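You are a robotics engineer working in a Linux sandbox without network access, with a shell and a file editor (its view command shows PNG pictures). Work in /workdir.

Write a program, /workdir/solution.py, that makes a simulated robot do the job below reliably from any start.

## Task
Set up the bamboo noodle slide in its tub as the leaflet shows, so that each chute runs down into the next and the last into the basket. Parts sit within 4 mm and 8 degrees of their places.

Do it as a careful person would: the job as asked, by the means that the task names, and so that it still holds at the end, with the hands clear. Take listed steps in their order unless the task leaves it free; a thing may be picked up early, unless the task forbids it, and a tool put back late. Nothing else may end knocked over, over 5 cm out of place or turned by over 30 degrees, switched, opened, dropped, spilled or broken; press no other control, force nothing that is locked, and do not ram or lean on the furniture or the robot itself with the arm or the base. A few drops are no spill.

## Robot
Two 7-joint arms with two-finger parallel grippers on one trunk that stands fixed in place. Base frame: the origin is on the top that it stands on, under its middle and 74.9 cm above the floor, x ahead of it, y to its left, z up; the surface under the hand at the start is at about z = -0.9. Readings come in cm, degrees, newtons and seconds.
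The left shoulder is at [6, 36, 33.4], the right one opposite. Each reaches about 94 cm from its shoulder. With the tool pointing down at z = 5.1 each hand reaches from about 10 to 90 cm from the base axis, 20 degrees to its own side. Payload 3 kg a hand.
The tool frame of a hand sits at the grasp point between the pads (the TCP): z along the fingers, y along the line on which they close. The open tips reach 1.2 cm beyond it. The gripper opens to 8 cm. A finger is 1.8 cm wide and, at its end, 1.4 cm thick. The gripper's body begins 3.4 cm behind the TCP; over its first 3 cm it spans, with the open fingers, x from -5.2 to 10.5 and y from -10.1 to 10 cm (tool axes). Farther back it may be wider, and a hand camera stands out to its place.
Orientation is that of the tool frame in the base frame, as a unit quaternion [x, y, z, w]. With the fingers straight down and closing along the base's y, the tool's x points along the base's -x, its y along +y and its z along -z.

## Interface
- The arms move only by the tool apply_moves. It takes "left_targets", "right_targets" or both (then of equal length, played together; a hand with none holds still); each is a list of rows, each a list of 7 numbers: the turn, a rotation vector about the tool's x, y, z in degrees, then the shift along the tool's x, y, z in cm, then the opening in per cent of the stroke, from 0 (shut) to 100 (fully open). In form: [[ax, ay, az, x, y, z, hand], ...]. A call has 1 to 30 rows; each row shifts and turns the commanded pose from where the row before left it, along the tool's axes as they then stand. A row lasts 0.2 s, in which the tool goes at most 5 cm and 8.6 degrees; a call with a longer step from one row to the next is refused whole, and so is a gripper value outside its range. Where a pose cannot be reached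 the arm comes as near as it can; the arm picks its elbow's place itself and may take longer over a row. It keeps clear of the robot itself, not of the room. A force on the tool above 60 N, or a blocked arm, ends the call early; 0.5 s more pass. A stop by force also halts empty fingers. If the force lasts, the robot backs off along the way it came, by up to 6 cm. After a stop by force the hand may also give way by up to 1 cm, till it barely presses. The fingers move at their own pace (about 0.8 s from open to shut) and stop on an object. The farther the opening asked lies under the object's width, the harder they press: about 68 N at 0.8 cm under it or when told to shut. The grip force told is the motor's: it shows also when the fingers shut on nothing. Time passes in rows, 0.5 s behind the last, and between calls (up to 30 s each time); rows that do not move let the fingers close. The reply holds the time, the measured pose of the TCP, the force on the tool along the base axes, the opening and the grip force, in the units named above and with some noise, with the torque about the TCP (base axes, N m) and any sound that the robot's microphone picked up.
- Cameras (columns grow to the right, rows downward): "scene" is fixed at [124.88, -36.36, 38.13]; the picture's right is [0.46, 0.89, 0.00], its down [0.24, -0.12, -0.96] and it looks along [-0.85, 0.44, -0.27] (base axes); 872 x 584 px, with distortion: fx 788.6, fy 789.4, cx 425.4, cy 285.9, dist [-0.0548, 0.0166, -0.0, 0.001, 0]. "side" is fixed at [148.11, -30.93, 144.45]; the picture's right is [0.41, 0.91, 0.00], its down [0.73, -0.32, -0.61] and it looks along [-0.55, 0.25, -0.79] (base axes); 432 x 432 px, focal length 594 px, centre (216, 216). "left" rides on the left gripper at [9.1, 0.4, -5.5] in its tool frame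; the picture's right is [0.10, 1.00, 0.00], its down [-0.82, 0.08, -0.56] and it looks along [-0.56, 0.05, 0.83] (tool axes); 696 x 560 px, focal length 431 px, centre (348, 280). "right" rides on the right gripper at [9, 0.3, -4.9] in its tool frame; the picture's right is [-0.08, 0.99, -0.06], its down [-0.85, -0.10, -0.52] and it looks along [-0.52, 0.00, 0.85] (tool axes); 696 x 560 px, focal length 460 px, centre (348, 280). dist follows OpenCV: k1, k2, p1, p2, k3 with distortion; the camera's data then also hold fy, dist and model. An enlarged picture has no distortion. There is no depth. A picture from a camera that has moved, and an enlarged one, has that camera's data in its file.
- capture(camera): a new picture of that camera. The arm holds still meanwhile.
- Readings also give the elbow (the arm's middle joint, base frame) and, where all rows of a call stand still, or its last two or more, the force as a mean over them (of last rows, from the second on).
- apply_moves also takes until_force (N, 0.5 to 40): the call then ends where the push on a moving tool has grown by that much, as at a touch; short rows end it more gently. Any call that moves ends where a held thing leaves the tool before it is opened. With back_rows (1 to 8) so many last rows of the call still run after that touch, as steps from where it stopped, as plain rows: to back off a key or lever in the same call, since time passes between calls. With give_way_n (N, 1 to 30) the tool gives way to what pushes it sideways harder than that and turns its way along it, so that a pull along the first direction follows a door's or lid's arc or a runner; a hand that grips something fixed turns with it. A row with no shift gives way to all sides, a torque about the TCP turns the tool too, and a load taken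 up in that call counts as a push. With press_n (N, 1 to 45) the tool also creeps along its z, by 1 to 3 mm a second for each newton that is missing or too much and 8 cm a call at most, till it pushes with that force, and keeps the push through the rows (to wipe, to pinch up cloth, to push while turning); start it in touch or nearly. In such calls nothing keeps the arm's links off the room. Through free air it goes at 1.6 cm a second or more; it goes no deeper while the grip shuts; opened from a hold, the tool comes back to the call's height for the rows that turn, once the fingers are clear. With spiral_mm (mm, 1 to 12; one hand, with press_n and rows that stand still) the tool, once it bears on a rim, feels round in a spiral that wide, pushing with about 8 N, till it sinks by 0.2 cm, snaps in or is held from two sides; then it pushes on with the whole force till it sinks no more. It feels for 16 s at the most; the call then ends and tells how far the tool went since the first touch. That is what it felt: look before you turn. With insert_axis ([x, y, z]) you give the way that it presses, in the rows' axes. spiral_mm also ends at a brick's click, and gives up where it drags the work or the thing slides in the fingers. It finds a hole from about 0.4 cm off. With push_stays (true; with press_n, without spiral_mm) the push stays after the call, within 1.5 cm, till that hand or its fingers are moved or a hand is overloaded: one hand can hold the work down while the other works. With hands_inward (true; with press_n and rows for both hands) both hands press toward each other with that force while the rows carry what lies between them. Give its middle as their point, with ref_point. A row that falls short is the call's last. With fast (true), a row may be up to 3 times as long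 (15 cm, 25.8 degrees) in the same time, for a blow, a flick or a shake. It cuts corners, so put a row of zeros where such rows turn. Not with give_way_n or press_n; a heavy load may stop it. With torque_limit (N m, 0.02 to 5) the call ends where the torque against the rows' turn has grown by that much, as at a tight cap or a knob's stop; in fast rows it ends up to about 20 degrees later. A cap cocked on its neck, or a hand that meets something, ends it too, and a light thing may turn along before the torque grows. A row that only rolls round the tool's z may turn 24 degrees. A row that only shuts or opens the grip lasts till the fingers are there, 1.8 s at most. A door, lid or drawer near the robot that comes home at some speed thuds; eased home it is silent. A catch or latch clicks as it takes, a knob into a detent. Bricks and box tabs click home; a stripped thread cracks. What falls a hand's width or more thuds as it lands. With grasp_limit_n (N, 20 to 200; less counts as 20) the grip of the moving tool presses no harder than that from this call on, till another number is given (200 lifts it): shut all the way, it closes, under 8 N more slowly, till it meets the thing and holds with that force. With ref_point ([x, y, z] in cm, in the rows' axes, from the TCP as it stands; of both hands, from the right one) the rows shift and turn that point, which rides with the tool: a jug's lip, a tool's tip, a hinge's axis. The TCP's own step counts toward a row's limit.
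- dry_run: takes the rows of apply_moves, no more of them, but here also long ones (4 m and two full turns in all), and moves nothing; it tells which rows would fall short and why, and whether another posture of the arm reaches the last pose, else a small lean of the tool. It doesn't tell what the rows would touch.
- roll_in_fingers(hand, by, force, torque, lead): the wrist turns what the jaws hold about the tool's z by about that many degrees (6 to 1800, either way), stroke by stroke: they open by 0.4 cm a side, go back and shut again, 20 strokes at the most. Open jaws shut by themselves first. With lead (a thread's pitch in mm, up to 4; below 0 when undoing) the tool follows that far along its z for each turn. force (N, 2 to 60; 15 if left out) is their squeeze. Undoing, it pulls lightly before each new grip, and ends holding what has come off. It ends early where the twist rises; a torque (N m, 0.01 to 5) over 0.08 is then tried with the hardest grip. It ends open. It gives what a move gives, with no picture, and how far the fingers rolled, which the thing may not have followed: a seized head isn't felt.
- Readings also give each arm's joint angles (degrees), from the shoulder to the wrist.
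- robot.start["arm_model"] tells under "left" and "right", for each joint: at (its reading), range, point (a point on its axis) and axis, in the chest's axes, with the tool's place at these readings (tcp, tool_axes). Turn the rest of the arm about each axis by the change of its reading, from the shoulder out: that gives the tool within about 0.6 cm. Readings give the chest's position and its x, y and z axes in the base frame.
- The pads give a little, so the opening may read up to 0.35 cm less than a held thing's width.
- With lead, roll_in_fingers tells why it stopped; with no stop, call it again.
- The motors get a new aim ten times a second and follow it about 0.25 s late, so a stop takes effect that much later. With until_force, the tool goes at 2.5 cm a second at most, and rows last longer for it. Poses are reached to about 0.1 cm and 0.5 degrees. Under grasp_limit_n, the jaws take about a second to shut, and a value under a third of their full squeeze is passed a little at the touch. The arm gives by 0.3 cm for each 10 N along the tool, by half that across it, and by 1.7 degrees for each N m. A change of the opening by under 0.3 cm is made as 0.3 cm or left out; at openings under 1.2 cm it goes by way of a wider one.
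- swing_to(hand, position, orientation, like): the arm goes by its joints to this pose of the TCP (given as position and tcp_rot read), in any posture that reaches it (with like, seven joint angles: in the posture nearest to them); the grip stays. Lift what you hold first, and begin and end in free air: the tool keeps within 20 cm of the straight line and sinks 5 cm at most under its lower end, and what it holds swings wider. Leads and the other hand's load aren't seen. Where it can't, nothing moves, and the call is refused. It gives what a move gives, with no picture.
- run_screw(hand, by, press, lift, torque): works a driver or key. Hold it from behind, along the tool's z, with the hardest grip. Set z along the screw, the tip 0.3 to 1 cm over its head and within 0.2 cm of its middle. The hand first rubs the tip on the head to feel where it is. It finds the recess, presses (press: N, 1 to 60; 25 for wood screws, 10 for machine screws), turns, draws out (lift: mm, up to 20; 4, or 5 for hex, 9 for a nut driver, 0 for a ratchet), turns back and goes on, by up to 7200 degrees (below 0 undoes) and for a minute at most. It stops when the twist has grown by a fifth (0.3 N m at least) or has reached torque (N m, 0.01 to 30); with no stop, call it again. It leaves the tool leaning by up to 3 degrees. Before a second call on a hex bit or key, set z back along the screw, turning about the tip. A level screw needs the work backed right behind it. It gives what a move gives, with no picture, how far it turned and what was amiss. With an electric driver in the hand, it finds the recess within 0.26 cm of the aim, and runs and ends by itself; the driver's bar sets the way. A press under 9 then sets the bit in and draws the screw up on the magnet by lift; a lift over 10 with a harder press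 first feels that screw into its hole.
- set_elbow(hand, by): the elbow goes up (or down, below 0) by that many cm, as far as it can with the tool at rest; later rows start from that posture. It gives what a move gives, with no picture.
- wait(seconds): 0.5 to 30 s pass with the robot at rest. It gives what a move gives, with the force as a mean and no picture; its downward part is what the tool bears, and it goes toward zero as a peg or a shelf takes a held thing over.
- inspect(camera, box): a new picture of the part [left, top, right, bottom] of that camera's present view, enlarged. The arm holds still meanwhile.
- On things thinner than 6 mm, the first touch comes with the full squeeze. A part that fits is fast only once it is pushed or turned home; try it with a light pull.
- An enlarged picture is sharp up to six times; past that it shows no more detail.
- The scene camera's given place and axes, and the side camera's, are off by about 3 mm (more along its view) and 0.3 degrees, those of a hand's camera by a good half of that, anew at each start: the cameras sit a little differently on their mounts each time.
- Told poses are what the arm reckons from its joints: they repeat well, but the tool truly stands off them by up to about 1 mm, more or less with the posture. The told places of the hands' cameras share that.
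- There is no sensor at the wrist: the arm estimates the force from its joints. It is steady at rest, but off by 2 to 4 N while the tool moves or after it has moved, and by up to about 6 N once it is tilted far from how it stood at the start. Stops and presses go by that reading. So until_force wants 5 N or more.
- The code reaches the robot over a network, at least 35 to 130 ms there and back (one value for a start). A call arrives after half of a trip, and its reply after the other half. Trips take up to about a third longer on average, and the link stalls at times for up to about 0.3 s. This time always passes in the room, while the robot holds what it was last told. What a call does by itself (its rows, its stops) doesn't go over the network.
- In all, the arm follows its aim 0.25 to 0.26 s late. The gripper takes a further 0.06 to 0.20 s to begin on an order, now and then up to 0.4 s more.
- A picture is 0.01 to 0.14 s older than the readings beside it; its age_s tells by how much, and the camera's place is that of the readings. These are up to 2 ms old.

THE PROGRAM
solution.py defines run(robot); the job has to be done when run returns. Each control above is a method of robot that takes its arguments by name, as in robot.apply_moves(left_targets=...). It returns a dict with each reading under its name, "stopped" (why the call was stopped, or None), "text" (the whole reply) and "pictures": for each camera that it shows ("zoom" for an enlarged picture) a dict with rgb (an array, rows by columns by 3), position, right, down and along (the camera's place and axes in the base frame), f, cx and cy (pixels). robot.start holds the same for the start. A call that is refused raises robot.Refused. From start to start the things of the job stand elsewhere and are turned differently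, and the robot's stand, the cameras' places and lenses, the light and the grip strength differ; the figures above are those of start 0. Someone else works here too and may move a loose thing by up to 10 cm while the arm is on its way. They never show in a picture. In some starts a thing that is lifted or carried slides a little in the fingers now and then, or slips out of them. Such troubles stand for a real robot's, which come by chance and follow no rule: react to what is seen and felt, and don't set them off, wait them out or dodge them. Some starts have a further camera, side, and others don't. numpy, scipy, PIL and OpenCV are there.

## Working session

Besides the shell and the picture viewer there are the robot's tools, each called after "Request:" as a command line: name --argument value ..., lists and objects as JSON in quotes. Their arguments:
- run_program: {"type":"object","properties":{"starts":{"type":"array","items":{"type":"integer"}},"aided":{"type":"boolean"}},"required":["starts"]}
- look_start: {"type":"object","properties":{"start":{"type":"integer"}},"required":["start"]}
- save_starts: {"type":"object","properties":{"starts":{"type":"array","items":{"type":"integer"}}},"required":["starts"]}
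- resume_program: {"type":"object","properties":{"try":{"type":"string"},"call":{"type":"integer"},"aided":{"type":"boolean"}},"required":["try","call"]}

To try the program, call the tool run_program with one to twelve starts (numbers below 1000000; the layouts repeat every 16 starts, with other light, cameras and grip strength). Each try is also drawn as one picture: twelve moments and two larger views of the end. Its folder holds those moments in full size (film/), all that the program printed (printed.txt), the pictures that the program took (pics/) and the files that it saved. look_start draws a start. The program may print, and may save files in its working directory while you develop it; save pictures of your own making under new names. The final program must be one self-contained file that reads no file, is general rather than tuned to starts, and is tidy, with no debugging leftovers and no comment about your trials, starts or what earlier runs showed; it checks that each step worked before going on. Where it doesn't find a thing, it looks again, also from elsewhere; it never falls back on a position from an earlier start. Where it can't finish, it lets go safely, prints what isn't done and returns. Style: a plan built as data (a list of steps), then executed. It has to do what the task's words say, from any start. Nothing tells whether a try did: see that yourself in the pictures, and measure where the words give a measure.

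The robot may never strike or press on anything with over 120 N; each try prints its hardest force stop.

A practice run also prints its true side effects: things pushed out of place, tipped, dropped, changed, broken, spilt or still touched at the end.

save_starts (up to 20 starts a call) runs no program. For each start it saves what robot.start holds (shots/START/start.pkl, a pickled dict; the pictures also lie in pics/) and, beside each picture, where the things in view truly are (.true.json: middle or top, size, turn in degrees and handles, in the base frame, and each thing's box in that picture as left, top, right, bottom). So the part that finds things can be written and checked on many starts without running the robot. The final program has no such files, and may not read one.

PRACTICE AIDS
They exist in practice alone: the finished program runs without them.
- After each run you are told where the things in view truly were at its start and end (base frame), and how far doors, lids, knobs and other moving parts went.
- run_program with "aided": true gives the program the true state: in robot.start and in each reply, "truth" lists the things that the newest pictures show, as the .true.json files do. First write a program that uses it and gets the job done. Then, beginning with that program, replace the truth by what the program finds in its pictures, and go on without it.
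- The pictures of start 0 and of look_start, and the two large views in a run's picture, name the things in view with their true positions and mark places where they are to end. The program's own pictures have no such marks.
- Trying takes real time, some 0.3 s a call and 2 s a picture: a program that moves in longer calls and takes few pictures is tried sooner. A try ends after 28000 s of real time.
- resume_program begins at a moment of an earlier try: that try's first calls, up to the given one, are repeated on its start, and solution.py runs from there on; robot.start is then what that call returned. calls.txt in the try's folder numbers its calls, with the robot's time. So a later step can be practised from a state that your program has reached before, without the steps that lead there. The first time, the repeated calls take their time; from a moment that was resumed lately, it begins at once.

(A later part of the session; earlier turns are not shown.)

```bash
cd /workdir && cat src/10_mesh.py src/20_parts.py
```

```text
# ---------------------------------------------------------------- meshes

PLAIN, GREEN, DARK = 0, 1, 2


def circle(radius, z, sides=32):
    a = np.arange(sides) * 2 * np.pi / sides
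    return np.c_[radius * np.cos(a), radius * np.sin(a), np.full(sides, z)]


def rectangle(half_x, half_y, z):
    return np.array([[1, -1, 1], [1, 1, 1], [-1, 1, 1], [-1, -1, 1]]) * [half_x, half_y, float(z)]


def loft(loops, paint=PLAIN, at=None, closed=True):
    """Faces (quad, paint) between successive loops; paint is one value or one for each band."""
    faces = []
    for low, high, colour in zip(loops, loops[1:], np.broadcast_to(paint, len(loops) - 1)):
        for i in range(len(low) - (not closed)):
            j = (i + 1) % len(low)
            quad = np.array([low[i], low[j], high[j], high[i]])
            faces.append((quad if at is None else carry(at, quad), colour))
    return faces


def lathe(profile, paint=PLAIN, at=None):
    return loft([circle(r, z) for r, z in profile], paint, at)


def block(half_x, half_y, height, chamfer=0.0, paint=PLAIN, at=None):
    loops = [rectangle(half_x, half_y, 0), rectangle(half_x, half_y, height - chamfer)]
    if chamfer:
        loops.append(rectangle(half_x - chamfer, half_y - chamfer, height))
    if at is not None:
        loops = [carry(at, loop) for loop in loops]
    return loft(loops, paint) + [(loops[0][::-1], paint), (loops[-1], paint)]


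class Shape:
    """A mesh of quads, with points along its edges and a cloud of points on its faces."""

    def __init__(self, faces, step=0.4):
        self.quads = q = np.array([quad for quad, _ in faces])
        self.paint = np.array([paint for _, paint in faces])
        area = np.cross(q[:, 2] - q[:, 0], q[:, 3] - q[:, 1]) / 2
        self.normals = unit(area)
        self.corners = np.unique(q.reshape(-1, 3).round(4), axis=0)
        self.middle = (self.corners.min(0) + self.corners.max(0)) / 2
        self.radius = np.linalg.norm(self.corners - self.middle, axis=1).max()
        self._sample_edges(step)
        self._sample_faces(np.linalg.norm(area, axis=1), step)

    def _sample_edges(self, step):
        sides = {}
        for face, corner in itertools.product(range(len(self.quads)), range(4)):
            ends = frozenset(tuple(self.quads[face, k % 4].round(4)) for k in (corner, corner + 1))
            if len(ends) == 2:
                sides.setdefault(ends, []).append((face, corner))
        rows = []
        for ends, users in sides.items():
            length = np.linalg.norm(np.subtract(*ends))
            count = int(np.ceil(max(length / step, min(length, 1.4) / 0.25)))
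            rows += [(*users[0], users[-1][0], (k + 0.5) / count) for k in range(count)]
        self.samples = rows = np.array(rows)
        face, corner, other = rows[:, :3].astype(int).T
        a, b = self.quads[face, corner], self.quads[face, (corner + 1) % 4]
        self.edge_points, self.edge_ways = a + (b - a) * rows[:, 3:], unit(b - a)
        self.edge_faces = np.c_[face, other]
        bent = np.sum(self.normals[face] * self.normals[other], 1) < 0.8
        self.edge_shows = (self.paint[face] != self.paint[other]) | (bent & (self.paint[face] == PLAIN))

    def _sample_faces(self, area, step):
        count = int(area.sum() / step ** 2)
        k = np.arange(count) + 0.5
        self.cloud_faces = np.searchsorted(np.cumsum(area), k * area.sum() / count)
        u, v = (k * 0.754878 % 1)[:, None], (k * 0.569840 % 1)[:, None]
        q = self.quads[self.cloud_faces]
        self.cloud = (q[:, 0] * (1 - u) + q[:, 1] * u) * (1 - v) + (q[:, 3] * (1 - u) + q[:, 2] * u) * v

    def facing(self, eye):
        return np.sum(self.normals * unit(eye - self.quads.mean(1)), 1)

    def hides(self, eye, points, slack=0.05):
        """Which of the points lie behind this mesh, seen from the eye."""
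        hidden = np.zeros(len(points), bool)
        reach = np.linalg.norm(points - eye, axis=1)
        rays = (points - eye) / reach[:, None]
        near = np.flatnonzero(np.linalg.norm(np.cross(rays, self.middle - eye), axis=1) < self.radius)
        if len(near):
            front = self.facing(eye) > 0
            q, normals = self.quads[front] - eye, self.normals[front]
            walls = np.cross(np.roll(q, -1, 1), q)
            inside = np.ones((len(near), len(q)), bool)
            for k in range(4):
                inside &= rays[near] @ walls[:, k].T >= -1e-9
            ray, face = np.nonzero(inside)
            ray = near[ray]
            depth = np.sum(normals[face] * q[face, 0], 1) / np.minimum(np.sum(normals[face] * rays[ray], 1), -1e-9)
            hidden[ray[depth < reach[ray] - slack]] = True
        return hidden

    def outline(self, eye):
        """The edge points seen from the eye: their numbers and the paints to their left and right."""
        front = (self.facing(eye) > 0)[self.edge_faces]
        index = np.flatnonzero((front[:, 0] != front[:, 1]) | (self.edge_shows & front.any(1)))
        index = index[~self.hides(eye, self.edge_points[index])]
        return index, np.where(front[index], self.paint[self.edge_faces[index]], PLAIN)

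    def skin(self, eye, most=150):
        """Some cloud points that are seen squarely from the eye, and their paints."""
        index = np.flatnonzero(self.facing(eye)[self.cloud_faces] > 0.4)
        index = index[::len(index) // most + 1]
        index = index[~self.hides(eye, self.cloud[index])]
        return self.cloud[index], self.paint[self.cloud_faces[index]]


class Thing:
    """A shape at a size and a pose."""

    def __init__(self, kind, shape, T, size=1.0):
        self.kind, self.shape, self.T, self.size = kind, shape, T, size
        self.score = 0.0

    def at(self, T):
        return Thing(self.kind, self.shape, T, self.size)

    def outward(self, points):
        return carry(self.T, np.asarray(points, float) * self.size)

    def inward(self, points):
        return carry(inverse(self.T), points) / self.size

    def hides(self, eye, points):
        return self.shape.hides(self.inward(eye), self.inward(points), 0.3)

    @property
    def name(self):
        return self.kind + " post" * (self.kind in SHOULDER)

    @property
    def middle(self):
        return self.outward(self.shape.middle)

    @property
    def corners(self):
        return self.outward(self.shape.corners)

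    @property
    def cloud(self):
        return np.r_[self.outward(self.shape.cloud), self.corners]

    @property
    def tilt(self):
        return angle(self.T[:3, 2], UP)


# ---------------------------------------------------------------- the kit, at size 1

TUB, TUB_FLOOR = (13.5, 12.0), 1.2
RING = (-7.63, -6.0)
PEGS = {"tall": (-1.51, 7.51), "medium": (7.5, 2.1), "short": (2.1, -7.0)}
SHOULDER = {"tall": 16.62, "medium": 10.82, "short": 5.02}
PIPE = shift(z=4.05) @ turn("y", 8)     # a chute's trough, seen from its socket; it runs down along x
BOARD = 0.8                             # thickness of the boards that the parts are laid out on


def tub_shape():
    loops = [rectangle(*TUB, 0), rectangle(*TUB, 3.17), rectangle(12.74, 11.24, 3.17), rectangle(12.74, 11.24, TUB_FLOOR)]
    faces = loft(loops) + [(rectangle(12.75, 11.25, TUB_FLOOR), PLAIN)]
    faces += lathe([(2.9, 0), (3.41, 0), (3.41, 0.7), (2.9, 0.7), (2.9, 0)], DARK, shift(*RING, TUB_FLOOR))
    for peg in PEGS.values():
        faces += block(0.6, 0.6, 1.35, 0.16, DARK, shift(*peg, TUB_FLOOR))
    return Shape(faces, 0.7)


def post_shape(height):
    profile, paint = [(0, 0), (1.65, 0), (1.8, 0.1)], [GREEN, GREEN]
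    for node in np.arange(3.0, height, 5.81):
        profile += [(1.8, node - 0.165), (1.88, node), (1.8, node + 0.165)]
        paint += [GREEN, DARK, DARK]
    profile += [(1.8, height - 0.1), (1.65, height), (0, height)]
    return Shape(lathe(profile, paint + [GREEN, GREEN, PLAIN]) + block(0.6, 0.6, 1.29, 0.16, at=shift(z=height)))


def basket_shape():
    outside = [(0, 0), (2.56, 0), (2.9, 0.75), (3.58, 1.4), (4.12, 2.1), (4.38, 2.95), (4.52, 4.05)]
    inside = [(4.33, 4.05), (4.27, 4.01), (4.22, 3.92), (4.03, 2.95), (3.7, 2.1), (2.47, 0.7), (0, 0.7)]
    return Shape(lathe(outside + inside, [PLAIN] * 12 + [DARK]))


def chute_shape():
    def section(radius, x):
        a = np.r_[np.pi, np.linspace(np.pi, 2 * np.pi, 17), 2 * np.pi]
        points = np.c_[np.full(19, x), radius * np.cos(a), radius * np.sin(a)]
        points[[0, -1] if radius else slice(None), 2] = 0.59
        return carry(PIPE, points)

    trough = [section(1.85, -8.5), section(2.2, -8.5), section(2.2, 8.5), section(1.85, 8.5)]
    wall = [section(0, -8.31), section(1.85, -8.31), section(1.85, -7.9), section(0, -7.9)]
    faces = loft(trough + trough[:1], [PLAIN, GREEN, PLAIN, PLAIN], closed=False)
    faces += loft(wall[:2], closed=False) + loft(wall[2:], closed=False)
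    for loops in (trough, wall):
        faces += [(np.array(loops)[:, 0], PLAIN), (np.array(loops)[::-1, -1], PLAIN)]
    return Shape(faces + block(1.4, 1.2, 1.94))


SHAPES = {"tub": tub_shape(), "basket": basket_shape(), "chute": chute_shape(),
          "leaflet": Shape(block(0.15, 21, 29.8, at=shift(9.6, 0, 0.47) @ turn("y", -30)), 1.0),
          **{name: post_shape(height) for name, height in SHOULDER.items()}}
TENON = Shape(block(0.6, 0.6, 1.29, 0.16))
KIT = Counter(tall=1, medium=1, short=1, basket=1, chute=3)

# How the parts may lie when they don't stand.
FALLEN = {"basket": [turn("x", roll) for roll in (20, 45, 160, 180)],
          "chute": [turn("x", roll) @ turn("y", -8) for roll in (76, -76, 180, 35, -35, 125, -125)],
          **{name: [turn("y", pitch) for pitch in (90, 75, 105, 20)] for name in SHOULDER}}
ON_ITS_SIDE = {"basket": [], "chute": FALLEN["chute"][:2], **{name: FALLEN[name][:1] for name in SHOULDER}}
# Tilts from which a part drops back onto its foot, and attitudes from which it at least doesn't land upside down.
SELF_RIGHTING = {"short": 12, "basket": 25}
HALF_TURNED = {"basket": [turn("x", 100)], "chute": [turn("x", roll) @ turn("y", -8) for roll in (105, -105)]}


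def resting(thing, x, y, floor):
    """The thing, turned as it is, with its origin over x, y and its lowest point on the floor."""
    return thing.at(shift(x - thing.T[0, 3], y - thing.T[1, 3], floor - thing.corners[:, 2].min()) @ thing.T)


def righted(thing, tilt=0.0):
    """The thing, raised on the spot till only this tilt is left."""
    rotation = spin(unit(np.cross(thing.T[:3, 2], UP)) * np.radians(thing.tilt - tilt))
    return resting(thing.at(pose(rotation) @ thing.T), *thing.T[:2, 3], thing.corners[:, 2].min())
```

```bash
cd /workdir && cat src/30_fit.py src/40_search.py
```

```text
# ---------------------------------------------------------------- pictures and edge fitting

def camera_pose(picture):
    u, _, vt = np.linalg.svd(np.array([picture["right"], picture["down"], picture["along"]]).T)
    return pose(u @ vt, picture["position"])


class Camera:
    """What is learnt about a camera: how it sits off its told place, and the gains that make white white."""

    def __init__(self, name):
        self.name, self.mount, self.gains = name, np.eye(4), np.ones(3, np.float32)


class View:
    """One picture, with the things that block it."""

    def __init__(self, picture, camera, blinds=()):
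        self.camera, self.blinds, self.told = camera, list(blinds), camera_pose(picture)
        self.f, self.centre = picture["f"], np.array([picture["cx"], picture["cy"]]) - 0.5
        self.rgb = cv2.GaussianBlur(np.asarray(picture["rgb"], np.float32), (0, 0), 0.8) * camera.gains
        self.extent = np.array(self.rgb.shape[1::-1])

    @property
    def T(self):
        return self.told @ self.camera.mount

    def project(self, points):
        local = carry(inverse(self.T), points)
        depth = np.maximum(local[..., 2], 0.1)
        return local[..., :2] / depth[..., None] * self.f + self.centre, depth

    def framed(self, pixels, margin=3):
        return np.all((pixels >= margin) & (pixels <= self.extent - 1 - margin), -1)

    def sees(self, points, others=()):
        seen = self.framed(self.project(points)[0])
        for other in [*self.blinds, *others]:
            if seen.any():
                seen[seen] = ~other.hides(self.T[:3, 3], points[seen])
        return seen

    def colours(self, pixels):
        return cv2.remap(self.rgb, pixels.astype(np.float32), None, cv2.INTER_LINEAR, None, cv2.BORDER_REPLICATE)

    def skin(self, thing, others=()):
        """The colours that the picture shows on the thing, and the paints that are due there."""
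        points, paints = thing.shape.skin(thing.inward(self.T[:3, 3]))
        points = thing.outward(points)
        seen = self.sees(points, others)
        u, v = self.project(points[seen])[0].round().astype(int).T
        return self.rgb[v, u], paints[seen]


def greenness(rgb):
    return np.log((rgb[..., 1] + 10) / (np.maximum(rgb[..., 0], rgb[..., 2]) + 10))


def is_green(rgb):
    return np.clip((greenness(rgb) - 0.03) / 0.08, 0, 1)


CONTRAST = np.array([[0.33, 0.34, 0.33], [-1.6, 1.6, 0.0], [0.5, 0.5, -1.0]], np.float32).T
FAINT_EDGE = 0.022


class Trace:
    """The edges of a thing that a view should show, and the search for them in the picture."""

    def __init__(self, thing, view, others=()):
        self.thing, self.view = thing, view
        index, paints = thing.shape.outline(thing.inward(view.T[:3, 3]))
        seen = view.sees(thing.outward(thing.shape.edge_points[index]), others)
        self.index, paints = index[seen], paints[seen]
        self.share = seen.mean()
        self.dark = (paints[:, 0] == DARK) * 1.0 - (paints[:, 1] == DARK)
        self.green = ((paints[:, 0] == GREEN) * 1.0 - (paints[:, 1] == GREEN)) * (self.dark == 0)

    def search(self, reach):
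        """Looks across each edge, up to reach cm away. Sets how far off it was found, and how clearly."""
        thing, view = self.thing, self.view
        self.points = thing.outward(thing.shape.edge_points[self.index])
        pixels, depth = view.project(self.points)
        ahead = view.project(self.points + 0.01 * thing.shape.edge_ways[self.index] @ thing.T[:3, :3].T)[0]
        along = unit(ahead - pixels)
        left = np.c_[along[:, 1], -along[:, 0]]
        self.pixel = depth / view.f
        span = np.maximum(reach / self.pixel, 2.0)
        stride = np.maximum(span / 24, 0.7)
        half = int(np.ceil(np.max(span / stride))) + 2
        offsets = np.arange(-half, half + 1) * stride[:, None]
        line = pixels[:, None] + offsets[..., None] * left[:, None]
        spread = (np.clip(0.05 / self.pixel, 0.8, 3.0)[:, None] * along)[:, None]
        rgb = sum(view.colours(line + k * spread) for k in (-2, -1, 0, 1, 2)) / 5
        change = rgb[:, 2:] - rgb[:, :-2]
        level = ndimage.uniform_filter1d(rgb, 7, axis=1)[:, 1:-1] + 20
        strength = np.linalg.norm(change / level @ CONTRAST, axis=2)
        green = greenness(rgb)
        wrong = (self.dark[:, None] * change.sum(2) > 0) | (self.green[:, None] * (green[:, 2:] - green[:, :-2]) < 0)
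        steep = np.linalg.norm(change @ CONTRAST, axis=2)
        before, here, after = steep[:, :-2], steep[:, 1:-1], steep[:, 2:]
        peak = (here >= before) & (here > after) & ~wrong[:, 1:-1] & view.framed(line[:, 2:-2], 1)
        found = offsets[:, 2:-2] + stride[:, None] * (after - before) / np.maximum(4 * here - 2 * (before + after), 1e-6)
        clear = np.where(peak, strength[:, 1:-1] ** 2 / (strength[:, 1:-1] ** 2 + (2 * FAINT_EDGE) ** 2), 0)
        found = np.where(peak, found, 0)
        merit = clear * strength[:, 1:-1] ** 0.3 * np.exp(-(found / span[:, None]) ** 2)
        best = np.arange(len(pixels)), merit.argmax(1)
        self.off, self.clear, self.span = found[best] * self.pixel, clear[best], span * self.pixel
        slant = np.sum(left * (pixels - view.centre), 1) / view.f
        self.across = np.c_[left, -slant] @ view.T[:3, :3].T
        return self

    def weights(self, off):
        noise = 0.03 ** 2 + (0.5 * self.pixel) ** 2
        return self.clear / noise / (1 + (off / (0.35 * self.span)) ** 2) ** 2

    def by_pose(self, pivot):
        """How the edges move in the picture with a turn about the pivot and with a shift."""
        return np.c_[np.cross(self.points - pivot, self.across), self.across]

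    def hits(self):
        self.search(0.12)
        return self.clear * np.exp(-self.off ** 2 / (0.07 ** 2 + self.pixel ** 2))


def traces(thing, views, others=()):
    near = [view for view in views if view.framed(view.project(thing.cloud[::5])[0]).any()]
    others = [other for other in others if other is not thing]
    return [trace for trace in (Trace(thing, view, others) for view in near) if len(trace.index) >= 12]


def nudged(T, step, pivot):
    rotation = spin(step[:3])
    return pose(rotation, pivot - rotation @ pivot + step[3:6]) @ T


def robust_step(found, slopes, stiffness, pull=0.0):
    """The least-squares step that lays the edges on those found, with little heed to strays."""
    step = np.zeros(len(stiffness))
    for soften in (3.0, 1.7, 1.0):
        normal, right = np.diag(stiffness), stiffness * pull
        for trace, slope in zip(found, slopes):
            weight = trace.weights((trace.off - slope @ step) / soften)
            normal, right = normal + slope.T @ (slope * weight[:, None]), right + slope.T @ (weight * trace.off)
        step = np.linalg.solve(normal, right)
    return step


COARSE = (0.9, 0.6, 0.4, 0.25, 0.15)
FINE = (0.3, 0.18, 0.1, 0.07)


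def fit(group, views, others=(), reaches=FINE, level=False, cameras=(), resize=False):
    """Moves a rigid group of things onto its edges in the views. With level, its tilt is kept.

    The mounts of the given cameras, and with resize the size of the things, are fitted along with it.
    """
    others = [other for other in others if other not in group]
    stiffness = np.r_[[1e10 if level else 3e3] * 2, 1e3, [100.0] * 3, 1e3 if resize else 1e14,
                      ([3e6] * 3 + [900] * 3) * len(cameras)]
    pull = np.zeros(len(stiffness))
    for reach in reaches:
        found = [t for thing in group for t in traces(thing, views, [*group, *others])]
        for _ in range(2 if found else 0):
            pivot, slopes = group[0].middle, []
            for trace in found:
                eye = trace.search(reach).view.T
                by_size = np.sum((trace.points - trace.thing.T[:3, 3]) * trace.across, 1, keepdims=True)
                by_mounts = [-trace.by_pose(eye[:3, 3]) @ np.kron(np.eye(2), eye[:3, :3]) * (c is trace.view.camera)
                             for c in cameras]
                slopes.append(np.hstack([trace.by_pose(pivot), by_size, *by_mounts]))
            step = robust_step(found, slopes, stiffness, pull)
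            pull[7:] -= step[7:]
            for thing in group:
                thing.T, thing.size = nudged(thing.T, step, pivot), thing.size * (1 + step[6])
            for camera, change in zip(cameras, step[7:].reshape(-1, 6)):
                camera.mount = camera.mount @ pose(spin(change[:3]), change[3:])


def judge(thing, views, others=()):
    """Sets and returns the thing's score: how well the views bear out its edges and its green, from 0 to 1."""
    found = traces(thing, views, others)
    thing.score = 0.0
    if found and max(trace.share for trace in found) > 0.2:
        colours, paints = map(np.concatenate, zip(*(trace.view.skin(thing, others) for trace in found)))
        green, plain = (is_green(colours[paints == paint]) for paint in (GREEN, PLAIN))
        few = 0.15 * len(paints) + 1
        missing, surplus = np.sum(1 - green) / (len(green) + few), plain.sum() / (len(plain) + few)
        due = 0.78 if thing.kind in SHOULDER else 1.0    # a post has edges that are too fine to show
        thing.score = np.concatenate([trace.hits() for trace in found]).mean() / due * (1 - missing) * (1 - surplus)
    return thing.score


def best_fit(guesses, views, others=(), reaches=COARSE, **options):
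    for guess in guesses:
        fit([guess], views, others, reaches, **options)
    return max(guesses, key=lambda guess: judge(guess, views, others))


def turn_to_tenon(post, views, others):
    """Turns a post about its axis till its square tenon matches the views."""
    def match(degrees):
        found = traces(Thing("tenon", TENON, top @ turn("z", degrees), post.size), views, others)
        return sum(np.sum(trace.hits() / (trace.pixel + 0.03)) for trace in found)

    others = [other for other in others if other is not post]
    top = post.T @ shift(z=SHOULDER[post.kind] * post.size)
    post.T = post.T @ turn("z", max(sorted(range(-45, 45, 5), key=abs), key=match))


def refit(part, views, others, guesses=(), tenon_shows=True):
    """Fits a part anew that may have shifted a little, above all along its length. Returns its score."""
    others, before = [other for other in others if other is not part], part.T
    length = PIPE[:3, 0] if part.kind == "chute" else UP
    guesses = [part.at(T) for T in (*guesses, *(part.T @ shift(*length * by) for by in (0, -1.4, 1.4)))]
    part.T = best_fit([part.at(part.T), best_fit(guesses, views, others)], views, others, FINE).T
    if part.kind in SHOULDER and tenon_shows:
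        turn_to_tenon(part, views, others)
        fit([part], views, others, FINE[2:])
    elif part.kind != "chute":
        part.T = twisted_like(part.T, before)
    return judge(part, views, others)


def balance_white(paper, views):
    """Sets the gains of each camera so that the paper looks white."""
    for camera in {view.camera for view in views}:
        own = [view for view in views if view.camera is camera]
        colours = np.concatenate([view.skin(paper)[0] for view in own]) + 1
        if len(colours) > 20:
            pale = colours[colours.min(1) >= np.median(colours.min(1))]
            gains = np.median(pale[:, 1:2] / pale, axis=0)
            camera.gains *= gains
            for view in own:
                view.rgb *= gains


# ---------------------------------------------------------------- finding things anywhere on the table

CELL, LAYER, WAYS = 0.4, 0.8, 8
FIRST_CELL, CELLS = np.array([0.0, -74.0]), (230, 370)    # the area within reach of the arms
SURE, LIKELY = 0.53, 0.43    # scores at which a find is taken at once, and when nothing better turns up


def pixel_rays(view, step=1):
    u, v = ((np.arange(0, n, step) + (step - 1) / 2 - c) / view.f for n, c in zip(view.extent, view.centre))
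    return np.dstack([*np.meshgrid(u, v), np.ones((len(v), len(u)))])


def open_pixels(view, others=()):
    """1 where the view shows the table and what is on it, 0 where something is in the way."""
    rays, eye = pixel_rays(view, 8) @ view.T[:3, :3].T, view.T[:3, 3]
    ground = eye + rays * (eye[2] + 2) / np.maximum(-rays[..., 2:], 0.1)
    seen = view.sees(ground.reshape(-1, 3), others).reshape(rays.shape[:2]).astype(np.float32)
    return cv2.resize(cv2.erode(seen, np.ones((3, 3))), tuple(view.extent))


def marks(view):
    """For each pixel: how much it looks like a level edge that runs in each of the WAYS, and how green it is."""
    level = cv2.blur(view.rgb, (7, 7)) + 20
    dx, dy = (cv2.Sobel(view.rgb, -1, *order, scale=0.25) / level @ CONTRAST for order in ((1, 0), (0, 1)))
    xx, yy, xy = np.sum(dx * dx, 2), np.sum(dy * dy, 2), np.sum(dx * dy, 2)
    slope = np.arctan2(2 * xy, xx - yy) / 2
    across = np.dstack([np.cos(slope), np.sin(slope)])
    normal = np.dstack([across, -np.sum(across * pixel_rays(view)[..., :2], 2)]) @ view.T[:3, :3].T
    way = np.arctan2(normal[..., :1], -normal[..., 1:2]) - np.arange(WAYS) * np.pi / WAYS
    clear = (xx + yy) / (xx + yy + (4 * FAINT_EDGE) ** 2)
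    edges = clear[..., None] * np.maximum(np.cos(2 * way.astype(np.float32)), 0) ** 2
    edges = cv2.blur(cv2.dilate(edges, np.ones((3, 3))), (3, 3))
    return np.dstack([edges - cv2.blur(edges, (31, 31)), cv2.blur(is_green(view.rgb), (3, 3))])


def from_above(view, image, z):
    """The view's image, laid on the cells of a level plane: rows go along x, columns along y."""
    lens = np.array([[view.f, 0, view.centre[0]], [0, view.f, view.centre[1]], [0, 0, 1]])
    plane = np.array([[0, CELL, FIRST_CELL[0]], [CELL, 0, FIRST_CELL[1]], [0, 0, z], [0, 0, 1]])
    return cv2.warpPerspective(image, lens @ inverse(view.T)[:3] @ plane, CELLS[::-1],
                               flags=cv2.INTER_LINEAR | cv2.WARP_INVERSE_MAP)


def stencil(thing):
    """The points at which the thing leaves marks when seen from above, and which mark each leaves."""
    shape, rotation = thing.shape, thing.T[:3, :3]
    index = shape.outline(thing.inward(thing.middle + [1, 2, 60]))[0]
    index = index[np.abs(shape.edge_ways[index] @ rotation[2]) < 0.5]
    ways = shape.edge_ways[index] @ rotation.T
    green = shape.cloud[((shape.paint == GREEN) & (shape.normals @ rotation[2] > -0.05))[shape.cloud_faces]][::7]
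    points = thing.outward(np.r_[shape.edge_points[index], green])
    kinds = np.r_[np.arctan2(ways[:, 1], ways[:, 0]) * WAYS / np.pi, np.full(len(green), np.nan)]
    some = np.linspace(0, len(points) - 1, min(len(points), 120)).astype(int)
    return points[some], kinds[some]


class Volume:
    """The marks that the views agree on, in layers of cells over the table; known things are left out."""

    def __init__(self, views, heights, known=()):
        self.heights = np.asarray(heights)
        total = np.zeros((len(heights), *CELLS, WAYS + 2), np.float32)
        for view in views:
            seen = open_pixels(view, known)[..., None]
            image = np.dstack([marks(view) * seen, seen])
            for layer, z in zip(total, heights):
                layer += from_above(view, image, z)
        self.marks = np.ascontiguousarray((total[..., :-1] / (total[..., -1:] + 0.7)).transpose(0, 3, 1, 2))

    def guesses(self, models, yaws, count):
        """The best places and yaws for the models, which are given at the table's origin."""
        found = []
        for model in models:
            points, kinds = stencil(model)
            layers = np.abs(points[:, 2:] - self.heights).argmin(1)
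            for yaw in yaws:
                cells = (carry(turn("z", yaw), points)[:, :2] / CELL).round().astype(int)
                channels = np.nan_to_num((kinds + yaw * WAYS / 180).round() % WAYS, nan=WAYS).astype(int)
                rows, columns = self.marks.shape[2:] - np.ptp(cells, axis=0)
                votes = np.zeros((rows, columns), np.float32)
                for (i, j), layer, channel in zip(cells - cells.min(0), layers, channels):
                    votes += self.marks[layer, channel, i:i + rows, j:j + columns]
                for _ in range(5):
                    i, j = np.unravel_index(votes.argmax(), votes.shape)
                    place = shift(*FIRST_CELL + ([i, j] - cells.min(0)) * CELL)
                    found.append((votes[i, j] / len(points), model.at(place @ turn("z", yaw) @ model.T)))
                    votes[max(i - 8, 0):i + 9, max(j - 8, 0):j + 9] = -np.inf
        kept = []
        for _, guess in sorted(found, key=lambda entry: -entry[0]):
            if all(np.greater(apart(guess.T, other.T), (1.5, 25)).any() for other in kept):
                kept.append(guess)
                if len(kept) == count:
                    break
        return kept


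def find_tub(views, before, parts):
    """Finds the tub; the first time, also the size of the kit and the table's height."""
    models = [before.at(shift(z=before.T[2, 3]))] if before else [
        Thing("tub", SHAPES["tub"], shift(z=z), size) for size in np.arange(0.9, 1.11, 0.04) for z in (-1.2, -0.4, 0.4)]
    guesses = Volume(views, np.arange(-2, 5, LAYER)).guesses(models, range(0, 360, 3), 5)
    tub = best_fit(guesses + copies([before]), views, parts, level=True, resize=not before)
    return best_fit(jogged(tub), views, parts, COARSE[2:], level=True, resize=not before)


def jogged(tub):
    """The tub and copies of it a rim's width aside, since the rim's two edges are easily mixed up."""
    return [tub.at(tub.T @ shift(x, y)) for x, y in [(0, 0), *itertools.product((-0.6, 0.6), repeat=2)]]


def find_leaflet(views, before, tub, parts):
    model = Thing("leaflet", SHAPES["leaflet"], shift(z=tub.T[2, 3]))
    volume = Volume(views, [model.corners[:, 2].min(), model.corners[:, 2].max()])
    guesses = volume.guesses([model], range(-60, 61, 2), 6) + copies([before])
    return best_fit(guesses, views, [tub, *parts], (2, 1.4) + COARSE, level=True)


def copies(things):
    return [thing.at(thing.T) for thing in things if thing]


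def overlap(a, b):
    return np.mean(cKDTree(a.cloud).query(b.cloud, distance_upper_bound=0.5)[0] < 1) > 0.12


def find_parts(close, far, tub, leaflet, known, hints):
    """Finds the parts of the kit that aren't known: at the hinted poses, standing anywhere, or else lying anywhere."""
    views, table = close + far, tub.T[2, 3]
    parts, doubtful = list(known), []
    for lying, least in ((False, SURE), (True, LIKELY)):
        wanted = KIT - Counter(part.kind for part in parts)
        if not wanted:
            break
        volume = Volume(close, table + np.arange(0, 21, LAYER), [leaflet, *parts])
        guesses = [] if lying else copies(hints)
        for kind, count in wanted.items():
            for attitude in FALLEN[kind] if lying else [pose()]:
                models = [resting(Thing(kind, SHAPES[kind], attitude, tub.size), 0, 0, table + floor)
                          for floor in (0, BOARD, 2 * BOARD)]
                guesses += volume.guesses(models, range(0, 360, 6) if lying or kind == "chute" else [0], 1 + 2 * count)
        doubtful += [best_fit([guess], views, [tub, leaflet, *parts]) for guess in guesses]
        while doubtful := [guess for guess in doubtful if wanted[guess.kind] and guess.score > 0.2
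                           and not any(overlap(part, guess) for part in parts)]:
            best = max(doubtful, key=lambda guess: judge(guess, views, [tub, leaflet, *parts]))
            if refit(best, views, [tub, leaflet, *parts]) < least:
                break
            parts.append(best)
            wanted[best.kind] -= 1
    return parts


def find_boards(views, table, parts):
    """The blue boards that the parts are laid out on. The one with the chutes has a row of pegs."""
    def way_to_chutes(frame):
        return sum(np.linalg.norm(part.middle[:2] - frame[0]) for part in parts if part.kind == "chute")

    blue = sum(from_above(view, (view.rgb[..., 2] > 1.12 * view.rgb[..., 0] + 2) * open_pixels(view), table + BOARD)
               for view in views)
    labels, count = ndimage.label(ndimage.binary_closing(ndimage.binary_opening(blue > 1.5), iterations=8))
    frames = [cv2.minAreaRect(np.float32(FIRST_CELL + np.argwhere(labels == k + 1) * CELL)) for k in range(count)]
    boards = []
    for middle, sides, yaw in sorted(frames, key=way_to_chutes):
        width, length = np.sort(sides) + 1.4
        if width > 15 and length < 33:
            faces = block(length / 2, width / 2, BOARD)
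            for x in () if boards else (-length / 3, 0, length / 3):
                faces += block(0.7, 0.7, BOARD, at=shift(x, 0, BOARD))
            T = shift(*middle, table) @ turn("z", yaw + 90 * (sides[0] < sides[1]))
            boards.append(Thing("board", Shape(faces, 0.6), T))
    return boards
```

```bash
cd /workdir && cat build.sh log.sh ed.py dev/debug.py; ls runs | tail -20; ./log.sh runs/011_start40 | head -120
```

```text
#!/bin/bash
# build.sh [final] [extra files]
cd /workdir
if [ "$1" = final ]; then cat src/*.py | grep -v '# DEBUG' > solution.py; else cat src/*.py dev/debug.py "$@" > solution.py; fi
python3 -c "import solution" && wc -l solution.py
#!/bin/bash
for d in "$@"; do echo "== $d"; grep -E "reach|Looking|Not done|set up|no route|Error|Traceback|left at|sticks|jumps|gone|tubmoved| moved t" $d/log.txt | cut -c1-150; done
class Ed:
    def __init__(s,name):
        import glob
        s.p,=glob.glob(f'/workdir/src/{name}*.py'); s.s=open(s.p).read()
    def sub(s,a,b,new):
        i=s.s.index(a); j=s.s.index(b,i) if b else len(s.s); s.s=s.s[:i]+new+s.s[j:]; s.save()
    def rep(s,a,b):
        assert s.s.count(a)==1,(s.s.count(a),a); s.s=s.s.replace(a,b); s.save()
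    def save(s): open(s.p,'w').write(s.s)


import time, pickle
np.set_printoptions(suppress=True, linewidth=200, precision=2)
_N = [0]
def _draw(view, things, everything):
    im = view.rgb[..., ::-1].clip(0, 255).astype('u1').copy()
    for th in things:
        for t in traces(th, [view], everything):
            for p, x in zip(*(lambda h: (view.project(t.points)[0], h))(t.hits())):
                cv2.circle(im, tuple(int(v) for v in p * 16), 18, (0, 0, 255) if x < .4 else (255, 255, 0), -1, cv2.LINE_AA, 4)
    return im
def debug(tag, scene, views, things):
    _N[0] += 1
    show = things if tag != 'close' else things[:2]
    print(f"      [{_N[0]} {tag} t={max(h.reply['t'] for h in scene.hands):.0f} cpu={time.process_time():.0f}]", ("\n         " if tag == 'survey' else " | ").join(
        f"{t.kind} {t.score:.2f} {t.middle.round(2)} yaw {heading(t.T[:3, 0]):.1f} tilt {t.tilt:.1f}" for t in show))
    every = list(dict.fromkeys([*things, *scene.things]))
    if tag == 'survey' and _N[0] > 1 and (len(scene.parts) < 7 or any(p.tilt > 8 or p.score < .5 for p in scene.parts)) and _N[1:] != [1] * 3:
        _N.append(1)
        raw = lambda t: (t.kind, t.shape.quads if t.kind in ('robot', 'board') else None, t.T, t.size)
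        pickle.dump(dict(things=[raw(t) for t in things], seated={PLAN.index(k): things.index(v) for k, v in scene.seated.items()}, boards=[raw(b) for b in scene.boards],
            views=[(v.camera.name, v.camera.mount, v.told, v.f, v.centre, cv2.imencode('.png', (v.rgb * .8).clip(0, 255).round().astype('u1'))[1], [raw(b) for b in v.blinds]) for v in views]), open(f"s{_N[0]:03d}.pkl", "wb"))
    if tag == 'survey': views = [views[1], views[4], views[-3], views[-1]]
    ims = [_draw(v, things, every) for v in views]
    ims = [cv2.resize(i, (int(i.shape[1] * 560 / i.shape[0]), 560), interpolation=cv2.INTER_AREA) for i in ims]
    cv2.imwrite(f"d{_N[0]:03d}_{tag}.jpg", np.hstack(ims))
SPARE_ROUNDS = 6
import builtins
_SAME = []
def print(*a, **k):
    with open("log.txt", "a") as f: builtins.print(*a, **k, file=f)
    if not str(a[0]).startswith((" ", "Next")): builtins.print(*a, **k)
    if str(a[0]).startswith("Looking"):
        _SAME.append(a[0])
        if _SAME[-3:] == [a[0]] * 3: raise _Stop
class _Stop(BaseException): pass
_run = run
def run(robot):
    try: _run(robot)
    except _Stop: builtins.print("GAVE UP")
SPARE_ROUNDS = 12
008_start9
009_start3
010_start32
010_start35
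010_start38
010_start45
010_start46
010_start63
011_start32
011_start33
011_start34
011_start36
011_start37
011_start38
011_start39
011_start40
011_start41
011_start42
011_start44
011_start45
== runs/011_start40
   reach right basket [ 66.1 -23.2   2.6] cost 3.6 grip 64 [2.6 3.  3.1] lean 20 open 2.2 
   left at [0.04 0.03 0.01] deg 0.5
   reach left tall [ 42.9 -26.6   9.1] cost 3.3 grip 0 [-0.   0.  14.6] lean 0 open 5.8 
   left at [ 0.01  0.02 -0.07] deg 1.1
   reach right medium [ 50.6 -22.7   6.4] cost 3.4 grip 0 [-0.  -0.   9.1] lean 0 open 5.8 
Looking again: stopped in row 6 (right hand): the held thing left the tool; the commanded pose is now the measured one.
   reach left medium [46.6  8.9  7. ] cost 3.2 grip 136 [-0.  -0.   9.1] lean 0 open 5.8 
      tub jumps [-0.04  0.23 -0.41] 0.6232923508088355 0.5687313802196824
   left at [ 0.   -0.03  0.09] deg 0.5
   reach right short [ 49.9 -39.6   3.7] cost 4.2 grip 244 [ 0.  -0.   3.6] lean 1 open 5.8 
Looking again: stopped in row 26 (right hand): the held thing left the tool; the commanded pose is now the measured one.
Looking again: no hand can get at the short post.
Looking again: no hand can get at the short post.
   reach left medium [44.9  7.   7.2] cost 3.1 grip 520 [0.  0.  9.1] lean 0 open 5.8 
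      tub jumps [-0.17  0.82 -0.52] 0.6624301299313506 0.6041283718275803
      tub jumps [ 0.32  0.15 -0.31] 0.6522543366304823 0.45846316488602673
      tub jumps [ 0.38  0.15 -0.27] 0.6419739066273357 0.45913265756406524
Looking again: the medium post doesn't go down into its place.
   reach right short [53.   9.8  2.7] cost 7.0 grip 349 [-0.2  0.   3.2] lean 1 open 4.4 STOPOVER
Looking again: stopped in row 7 (right hand): the held thing left the tool; the commanded pose is now the measured one.
Looking again: its part is not to be seen.
   reach left chute [55.  34.3  3.8] cost 4.3 grip 238 [ 2.  -0.   3.5] lean 8 open 6.2 STOPOVER
Looking again: stopped in row 30 (left hand): the held thing left the tool; the commanded pose is now the measured one.
   reach right chute [45.4 29.3  3.7] cost 5.0 grip 24 [-1.   0.   3.9] lean 7 open 6.2 STOPOVER
   left at [ 0.06 -0.04 -0.  ] deg 0.6
   reach right chute [34.3 27.4  3.5] cost 5.9 grip 88 [2.  0.  3.5] lean 7 open 6.2 STOPOVER
   sticks at 0.3250768218442217
   left at [-0.31  0.17 -0.16] deg 0.9
   reach left medium [42.9 22.5  2.5] cost 10.2 grip 417 [-0.2 -0.1  6.7] lean 0 open 4.4 STOPOVER
   left at [-0.41  0.29  0.67] deg 49.7
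   reach left medium [33.9 35.5  2.4] cost 14.8 grip 372 [-0.2 -0.2  9. ] lean 52 open 5.8 
      tub jumps [-0.11  0.42 -0.49] 0.6634950890364877 0.48935968307861266
      tub jumps [ 0.06  0.11 -0.36] 0.6553625791431311 0.5583615832890525
   left at [ 0.03 -0.   -0.01] deg 0.2
Looking again: its part is not to be seen.
Looking again: its part is not to be seen.
Looking again: its part is not to be seen.
```

```bash
cd /workdir && head -150 runs/011_start40/log.txt | cut -c1-190; cat truth.py | head -30; ls runs/011_start40 | grep -v jpg
```

```text
      [1 survey t=90 cpu=41] tub 0.74 [49.48  1.13  1.4 ] yaw 112.1 tilt 0.0
         leaflet 0.56 [24.57 -0.58 13.21] yaw 4.7 tilt 0.0
         tall 0.76 [ 42.92 -26.59   9.13] yaw 29.7 tilt 0.3
         medium 0.72 [ 50.57 -22.75   6.39] yaw -8.0 tilt 0.2
         basket 0.69 [ 66.1  -23.17   2.63] yaw 1.4 tilt 0.6
         short 0.63 [ 49.94 -39.6    3.67] yaw 8.9 tilt 0.7
         chute 0.52 [45.48 29.3   3.7 ] yaw 124.5 tilt 1.9
         chute 0.52 [55.02 34.28  3.75] yaw 123.1 tilt 1.9
         chute 0.47 [34.27 27.46  3.34] yaw -157.5 tilt 0.2
Next: basket into the ring.
   reach right basket [ 66.1 -23.2   2.6] cost 3.6 grip 64 [2.6 3.  3.1] lean 20 open 2.2 
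      [2 close t=127 cpu=43] basket 0.65 [ 65.96 -23.07   2.55] yaw 1.4 tilt 1.4 | tub 0.74 [49.48  1.13  1.4 ] yaw 112.1 tilt 0.0
      unmoved tub 0.81      unmoved leaflet 0.68      unmoved tall 0.99      unmoved medium 0.98      unmoved basket 0.66      unmoved short 0.96      settle [0.01 0.09 0.02]
      settle [-0.05  0.01  0.04]
      settle [-0.06  0.01  0.02]
   gripped 0.49 0.4 score 0.60 miss [-0.05 -0.05 -0.03]
   carry strain 2.3 rows 17 top 10
      unmoved tub 0.84
      [3 close t=143 cpu=44] basket 0.76 [57.42 -3.55  5.41] yaw 61.1 tilt 4.3 | tub 0.74 [49.3   1.12  1.51] yaw 111.9 tilt 0.0
      in hand moved [ 0.02 -0.02 -0.1 ] [ 4.3  0.4 -0. ]
   at [ 0.15 -0.21  2.34] deg 4.3
      settle [0.04 0.02 0.09]
      settle [0.05 0.01 0.1 ]
      settle [0.03 0.02 0.  ]
   touched [ 0.05  0.02 -0.01] [-1.1, 0.7, 4.8]
      unmoved tub 0.87
      [4 close t=150 cpu=45] basket 0.72 [57.36 -3.52  3.08] yaw 61.2 tilt 0.8 | tub 0.74 [49.29  1.11  1.51] yaw 111.9 tilt 0.0
      in hand moved [ 0.02 -0.03  0.04] [ 0.7 -0.   0. ]
   at [ 0.07 -0.05  0.02] deg 0.8
      unmoved tub 0.88
      [5 close t=154 cpu=46] basket 0.72 [57.37 -3.44  3.06] yaw 61.2 tilt 0.5 | tub 0.74 [49.32  1.11  1.49] yaw 111.9 tilt 0.0
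   left at [0.04 0.03 0.01] deg 0.5
Next: tall post onto its peg.
   reach left tall [ 42.9 -26.6   9.1] cost 3.3 grip 0 [-0.   0.  14.6] lean 0 open 5.8 
      [6 close t=174 cpu=48] tall 0.66 [ 42.92 -26.38   9.18] yaw 27.6 tilt 0.2 | tub 0.74 [49.32  1.11  1.49] yaw 111.9 tilt 0.0
      unmoved tub 0.83      unmoved leaflet 0.67      unmoved tall 0.73      unmoved medium 0.65      unmoved short 0.80      unmoved chute 0.53      unmoved chute 0.52      unmoved chute 0.
      settle [-0.16 -0.06 -0.08]
      settle [-0.08  0.02  0.01]
      settle [-0.02 -0.07  0.03]
   gripped 3.39 3.42 score 0.57 miss [ 0.05 -0.01 -0.  ]
   carry strain 1.2 rows 17 top 26
      unmoved tub 0.84
      [7 close t=190 cpu=50] tall 0.96 [43.13 -2.79 11.95] yaw 22.2 tilt 0.2 | tub 0.74 [49.36  1.29  1.61] yaw 112.2 tilt 0.0
      in hand moved [-0.02  0.08 -0.14] [ 0.2 -0.1 -0. ]
   at [-0.17 -0.08  2.19] deg 0.2
      settle [0.09 0.01 0.02]
      settle [0.1  0.01 0.02]
      settle [0.1  0.01 0.02]
   touched [ 0.03 -0.01 -0.06] [0.7, -0.9, 2.1]
      unmoved tub 0.84
      [8 close t=198 cpu=51] tall 0.97 [43.31 -2.73  9.73] yaw 22.2 tilt 0.2 | tub 0.74 [49.35  1.28  1.64] yaw 112.1 tilt 0.0
      in hand moved [ 0.04 -0.   -0.03] [-0.1  0.1  0. ]
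   at [ 0.    0.01 -0.06] deg 0.3
      unmoved tub 0.80
      [9 close t=203 cpu=53] tall 0.96 [43.3  -2.71  9.68] yaw 23.2 tilt 0.2 | tub 0.74 [49.35  1.31  1.6 ] yaw 112.1 tilt 0.0
   left at [ 0.01  0.02 -0.07] deg 1.1
Next: medium post onto its peg.
   reach right medium [ 50.6 -22.7   6.4] cost 3.4 grip 0 [-0.  -0.   9.1] lean 0 open 5.8 
      [10 close t=218 cpu=54] medium 0.69 [ 50.39 -22.75   6.49] yaw -6.9 tilt 0.3 | tub 0.74 [49.35  1.31  1.6 ] yaw 112.1 tilt 0.0
      unmoved tub 0.78      unmoved leaflet 0.68      unmoved medium 0.71      unmoved short 0.96      unmoved chute 0.49      unmoved chute 0.50      unmoved chute 0.54      unmoved basket 
      settle [ 0.01 -0.02 -0.01]
   gripped 3.4 3.42 score 0.64 miss [-0.04 -0.02  0.01]
   carry strain 2.1 rows 36 top 21
Looking again: stopped in row 6 (right hand): the held thing left the tool; the commanded pose is now the measured one.
      [11 survey t=326 cpu=93] tub 0.74 [49.47  1.12  1.4 ] yaw 112.1 tilt 0.0
         leaflet 0.55 [24.58 -0.56 13.5 ] yaw 4.8 tilt 0.0
         basket 0.63 [57.57 -3.42  3.02] yaw 62.4 tilt 0.4
         short 0.60 [ 49.93 -39.58   3.71] yaw 5.6 tilt 0.9
         chute 0.58 [54.97 34.28  3.82] yaw 122.6 tilt 0.5
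         tall 0.58 [43.37 -2.9   9.63] yaw 24.9 tilt 0.0
         chute 0.56 [45.5  29.2   3.79] yaw 124.1 tilt 0.8
         medium 0.51 [46.62  8.91  6.98] yaw 21.3 tilt 0.1
         chute 0.44 [34.29 27.29  3.71] yaw -157.4 tilt 0.7
Next: medium post onto its peg.
   reach left medium [46.6  8.9  7. ] cost 3.2 grip 136 [-0.  -0.   9.1] lean 0 open 5.8 
      unmoved tub 0.84
      [12 close t=362 cpu=94] medium 0.90 [46.41  9.1   7.07] yaw 19.5 tilt 0.1 | tub 0.74 [49.28  1.32  1.59] yaw 112.2 tilt 0.0
      unmoved tub 0.82      unmoved leaflet 0.73      unmoved basket 0.75      unmoved short 0.97      unmoved chute 0.50      unmoved tall 0.97      unmoved chute 0.60      unmoved medium 0
      settle [-0.28 -0.11  0.03]
      settle [-0.11  0.    0.04]
      settle [-0.05 -0.07 -0.05]
   gripped 3.39 3.42 score 0.88 miss [ 0.02 -0.03 -0.04]
   carry strain 1.7 rows 13 top 17
      unmoved tub 0.83
      [13 close t=378 cpu=97] medium 0.90 [44.72  7.2   9.2 ] yaw 22.2 tilt 1.0 | tub 0.74 [49.27  1.34  1.61] yaw 112.1 tilt 0.0
      in hand moved [ 0.03  0.1  -0.03] [ 0.5 -0.7 -0. ]
   at [0.08 0.02 2.2 ] deg 1.0
      settle [-0.04  0.02  0.04]
      settle [-0.04  0.03  0.04]
      settle [ 0.01 -0.07 -0.06]
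   touched [0.06 0.01 0.1 ] [0.5, -0.3, 1.4]
      tub jumps [-0.04  0.23 -0.41] 0.6232923508088355 0.5687313802196824
      unmoved tub 0.83
      [14 close t=386 cpu=98] medium 0.91 [44.75  7.15  7.14] yaw 22.2 tilt 0.1 | tub 0.74 [49.26  1.33  1.62] yaw 112.2 tilt 0.0
      in hand moved [ 0.02 -0.04 -0.04] [-0.1  0.3  0. ]
   at [ 0.02 -0.03  0.12] deg 0.1
      unmoved tub 0.85
      [15 close t=390 cpu=99] medium 0.87 [44.69  7.17  7.11] yaw 22.7 tilt 0.2 | tub 0.74 [49.25  1.36  1.62] yaw 112.1 tilt 0.0
   left at [ 0.   -0.03  0.09] deg 0.5
Next: short post onto its peg.
   reach right short [ 49.9 -39.6   3.7] cost 4.2 grip 244 [ 0.  -0.   3.6] lean 1 open 5.8 
      [16 close t=407 cpu=101] short 0.87 [ 50.01 -39.57   4.02] yaw 7.7 tilt 0.8 | tub 0.74 [49.25  1.36  1.62] yaw 112.1 tilt 0.0
      unmoved tub 0.80      unmoved basket 0.78      unmoved short 0.84      unmoved chute 0.51      unmoved tall 0.92      unmoved chute 0.45      unmoved chute 0.70      unmoved medium 0.8
      settle [-0.1   0.08 -0.06]
      settle [-0.03 -0.01  0.05]
      settle [-0.03  0.    0.04]
   gripped 3.41 3.42 score 0.76 miss [ 0.08 -0.01 -0.  ]
   carry strain 2.2 rows 26 top 15
Looking again: stopped in row 26 (right hand): the held thing left the tool; the commanded pose is now the measured one.
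      [17 survey t=512 cpu=154] tub 0.74 [49.47  1.11  1.39] yaw 112.1 tilt 0.0
         leaflet 0.55 [24.55 -0.61 13.23] yaw 4.8 tilt 0.0
         basket 0.60 [57.58 -3.41  2.9 ] yaw -0.1 tilt 0.1
         chute 0.58 [54.95 34.31  3.86] yaw 122.5 tilt 0.5
         tall 0.56 [43.35 -2.9   9.55] yaw 24.9 tilt 0.1
         short 0.62 [52.95  9.82  2.73] yaw -154.8 tilt 90.0
         chute 0.53 [45.43 29.29  3.81] yaw 124.1 tilt 0.7
         medium 0.50 [44.9   6.97  7.2 ] yaw 24.7 tilt 0.3
      [18 survey t=617 cpu=217] tub 0.74 [49.47  1.1   1.45] yaw 112.0 tilt 0.0
         leaflet 0.52 [24.58 -0.59 13.28] yaw 4.7 tilt 0.0
         basket 0.59 [57.57 -3.42  2.97] yaw -1.3 tilt 0.3
         chute 0.58 [55.   34.32  3.8 ] yaw 122.4 tilt 0.5
         tall 0.57 [43.37 -2.91  9.63] yaw 26.0 tilt 0.1
         short 0.56 [52.95  9.82  2.77] yaw -149.8 tilt 90.5
         chute 0.53 [45.4  29.35  3.77] yaw 123.9 tilt 0.2
         medium 0.50 [44.91  6.95  7.11] yaw 23.6 tilt 0.3
Next: short post onto its peg.
Looking again: no hand can get at the short post.
      [19 survey t=725 cpu=277] tub 0.74 [49.48  1.12  1.37] yaw 112.1 tilt 0.0
         leaflet 0.58 [24.58 -0.58 13.24] yaw 4.7 tilt 0.0
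         short 0.63 [52.96  9.83  2.72] yaw -158.1 tilt 89.8
         basket 0.62 [57.6  -3.4   2.92] yaw -1.0 tilt 0.4
         chute 0.57 [54.96 34.29  3.82] yaw 122.5 tilt 0.4
         tall 0.56 [43.36 -2.9   9.56] yaw 23.9 tilt 0.0
         chute 0.54 [45.46 29.24  3.78] yaw 124.1 tilt 0.6
         medium 0.51 [44.9   6.97  7.19] yaw 25.9 tilt 0.2
      [20 survey t=829 cpu=338] tub 0.74 [49.48  1.12  1.41] yaw 112.0 tilt 0.0
         leaflet 0.55 [24.6  -0.56 13.28] yaw 4.7 tilt 0.0
         basket 0.60 [57.6  -3.41  2.94] yaw 4.3 tilt 0.4
         short 0.59 [52.96  9.83  2.75] yaw -153.9 tilt 90.1
         chute 0.58 [54.99 34.3   3.78] yaw 122.4 tilt 0.3
         tall 0.57 [43.37 -2.91  9.58] yaw 28.1 tilt 0.0
         chute 0.52 [45.4  29.33  3.75] yaw 123.9 tilt 0.1
         medium 0.48 [44.9   6.95  7.11] yaw 24.0 tilt 0.3
Next: short post onto its peg.
Looking again: no hand can get at the short post.
      [21 survey t=937 cpu=395] tub 0.74 [49.48  1.12  1.39] yaw 112.1 tilt 0.0
         leaflet 0.56 [24.56 -0.59 13.21] yaw 4.8 tilt 0.0
         short 0.63 [52.96  9.81  2.73] yaw -151.3 tilt 90.2
         basket 0.62 [57.6  -3.41  2.92] yaw 2.1 tilt 0.2
         chute 0.59 [54.95 34.31  3.86] yaw 122.4 tilt 0.3
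import json,glob,sys
def truth(i):
    out=[]
    for f in sorted(glob.glob(f'/workdir/shots/{i}/pics/*.true.json')):
        for t in json.load(open(f))['things']:
            if not any(o['name']==t['name'] and o['centre']==t['centre'] for o in out): out.append(t)
    return sorted(out,key=lambda t:t['name'])
if __name__=='__main__':
    for i in sys.argv[1:]:
        print(i)
        for t in truth(i):
            print('   ',t['name'],t['centre'],t['size'],t['yaw'],t['tilt'],t['foot_top_z'],{k:t[k] for k in t if k not in('name','centre','size','yaw','tilt','foot_top_z','box')} or '')
calls.txt
film
film.png
log.txt
pics
printed.txt
s011.pkl
s017.pkl
s018.pkl
solution.py
```

View /workdir/runs/011_start40/d017_survey.jpg

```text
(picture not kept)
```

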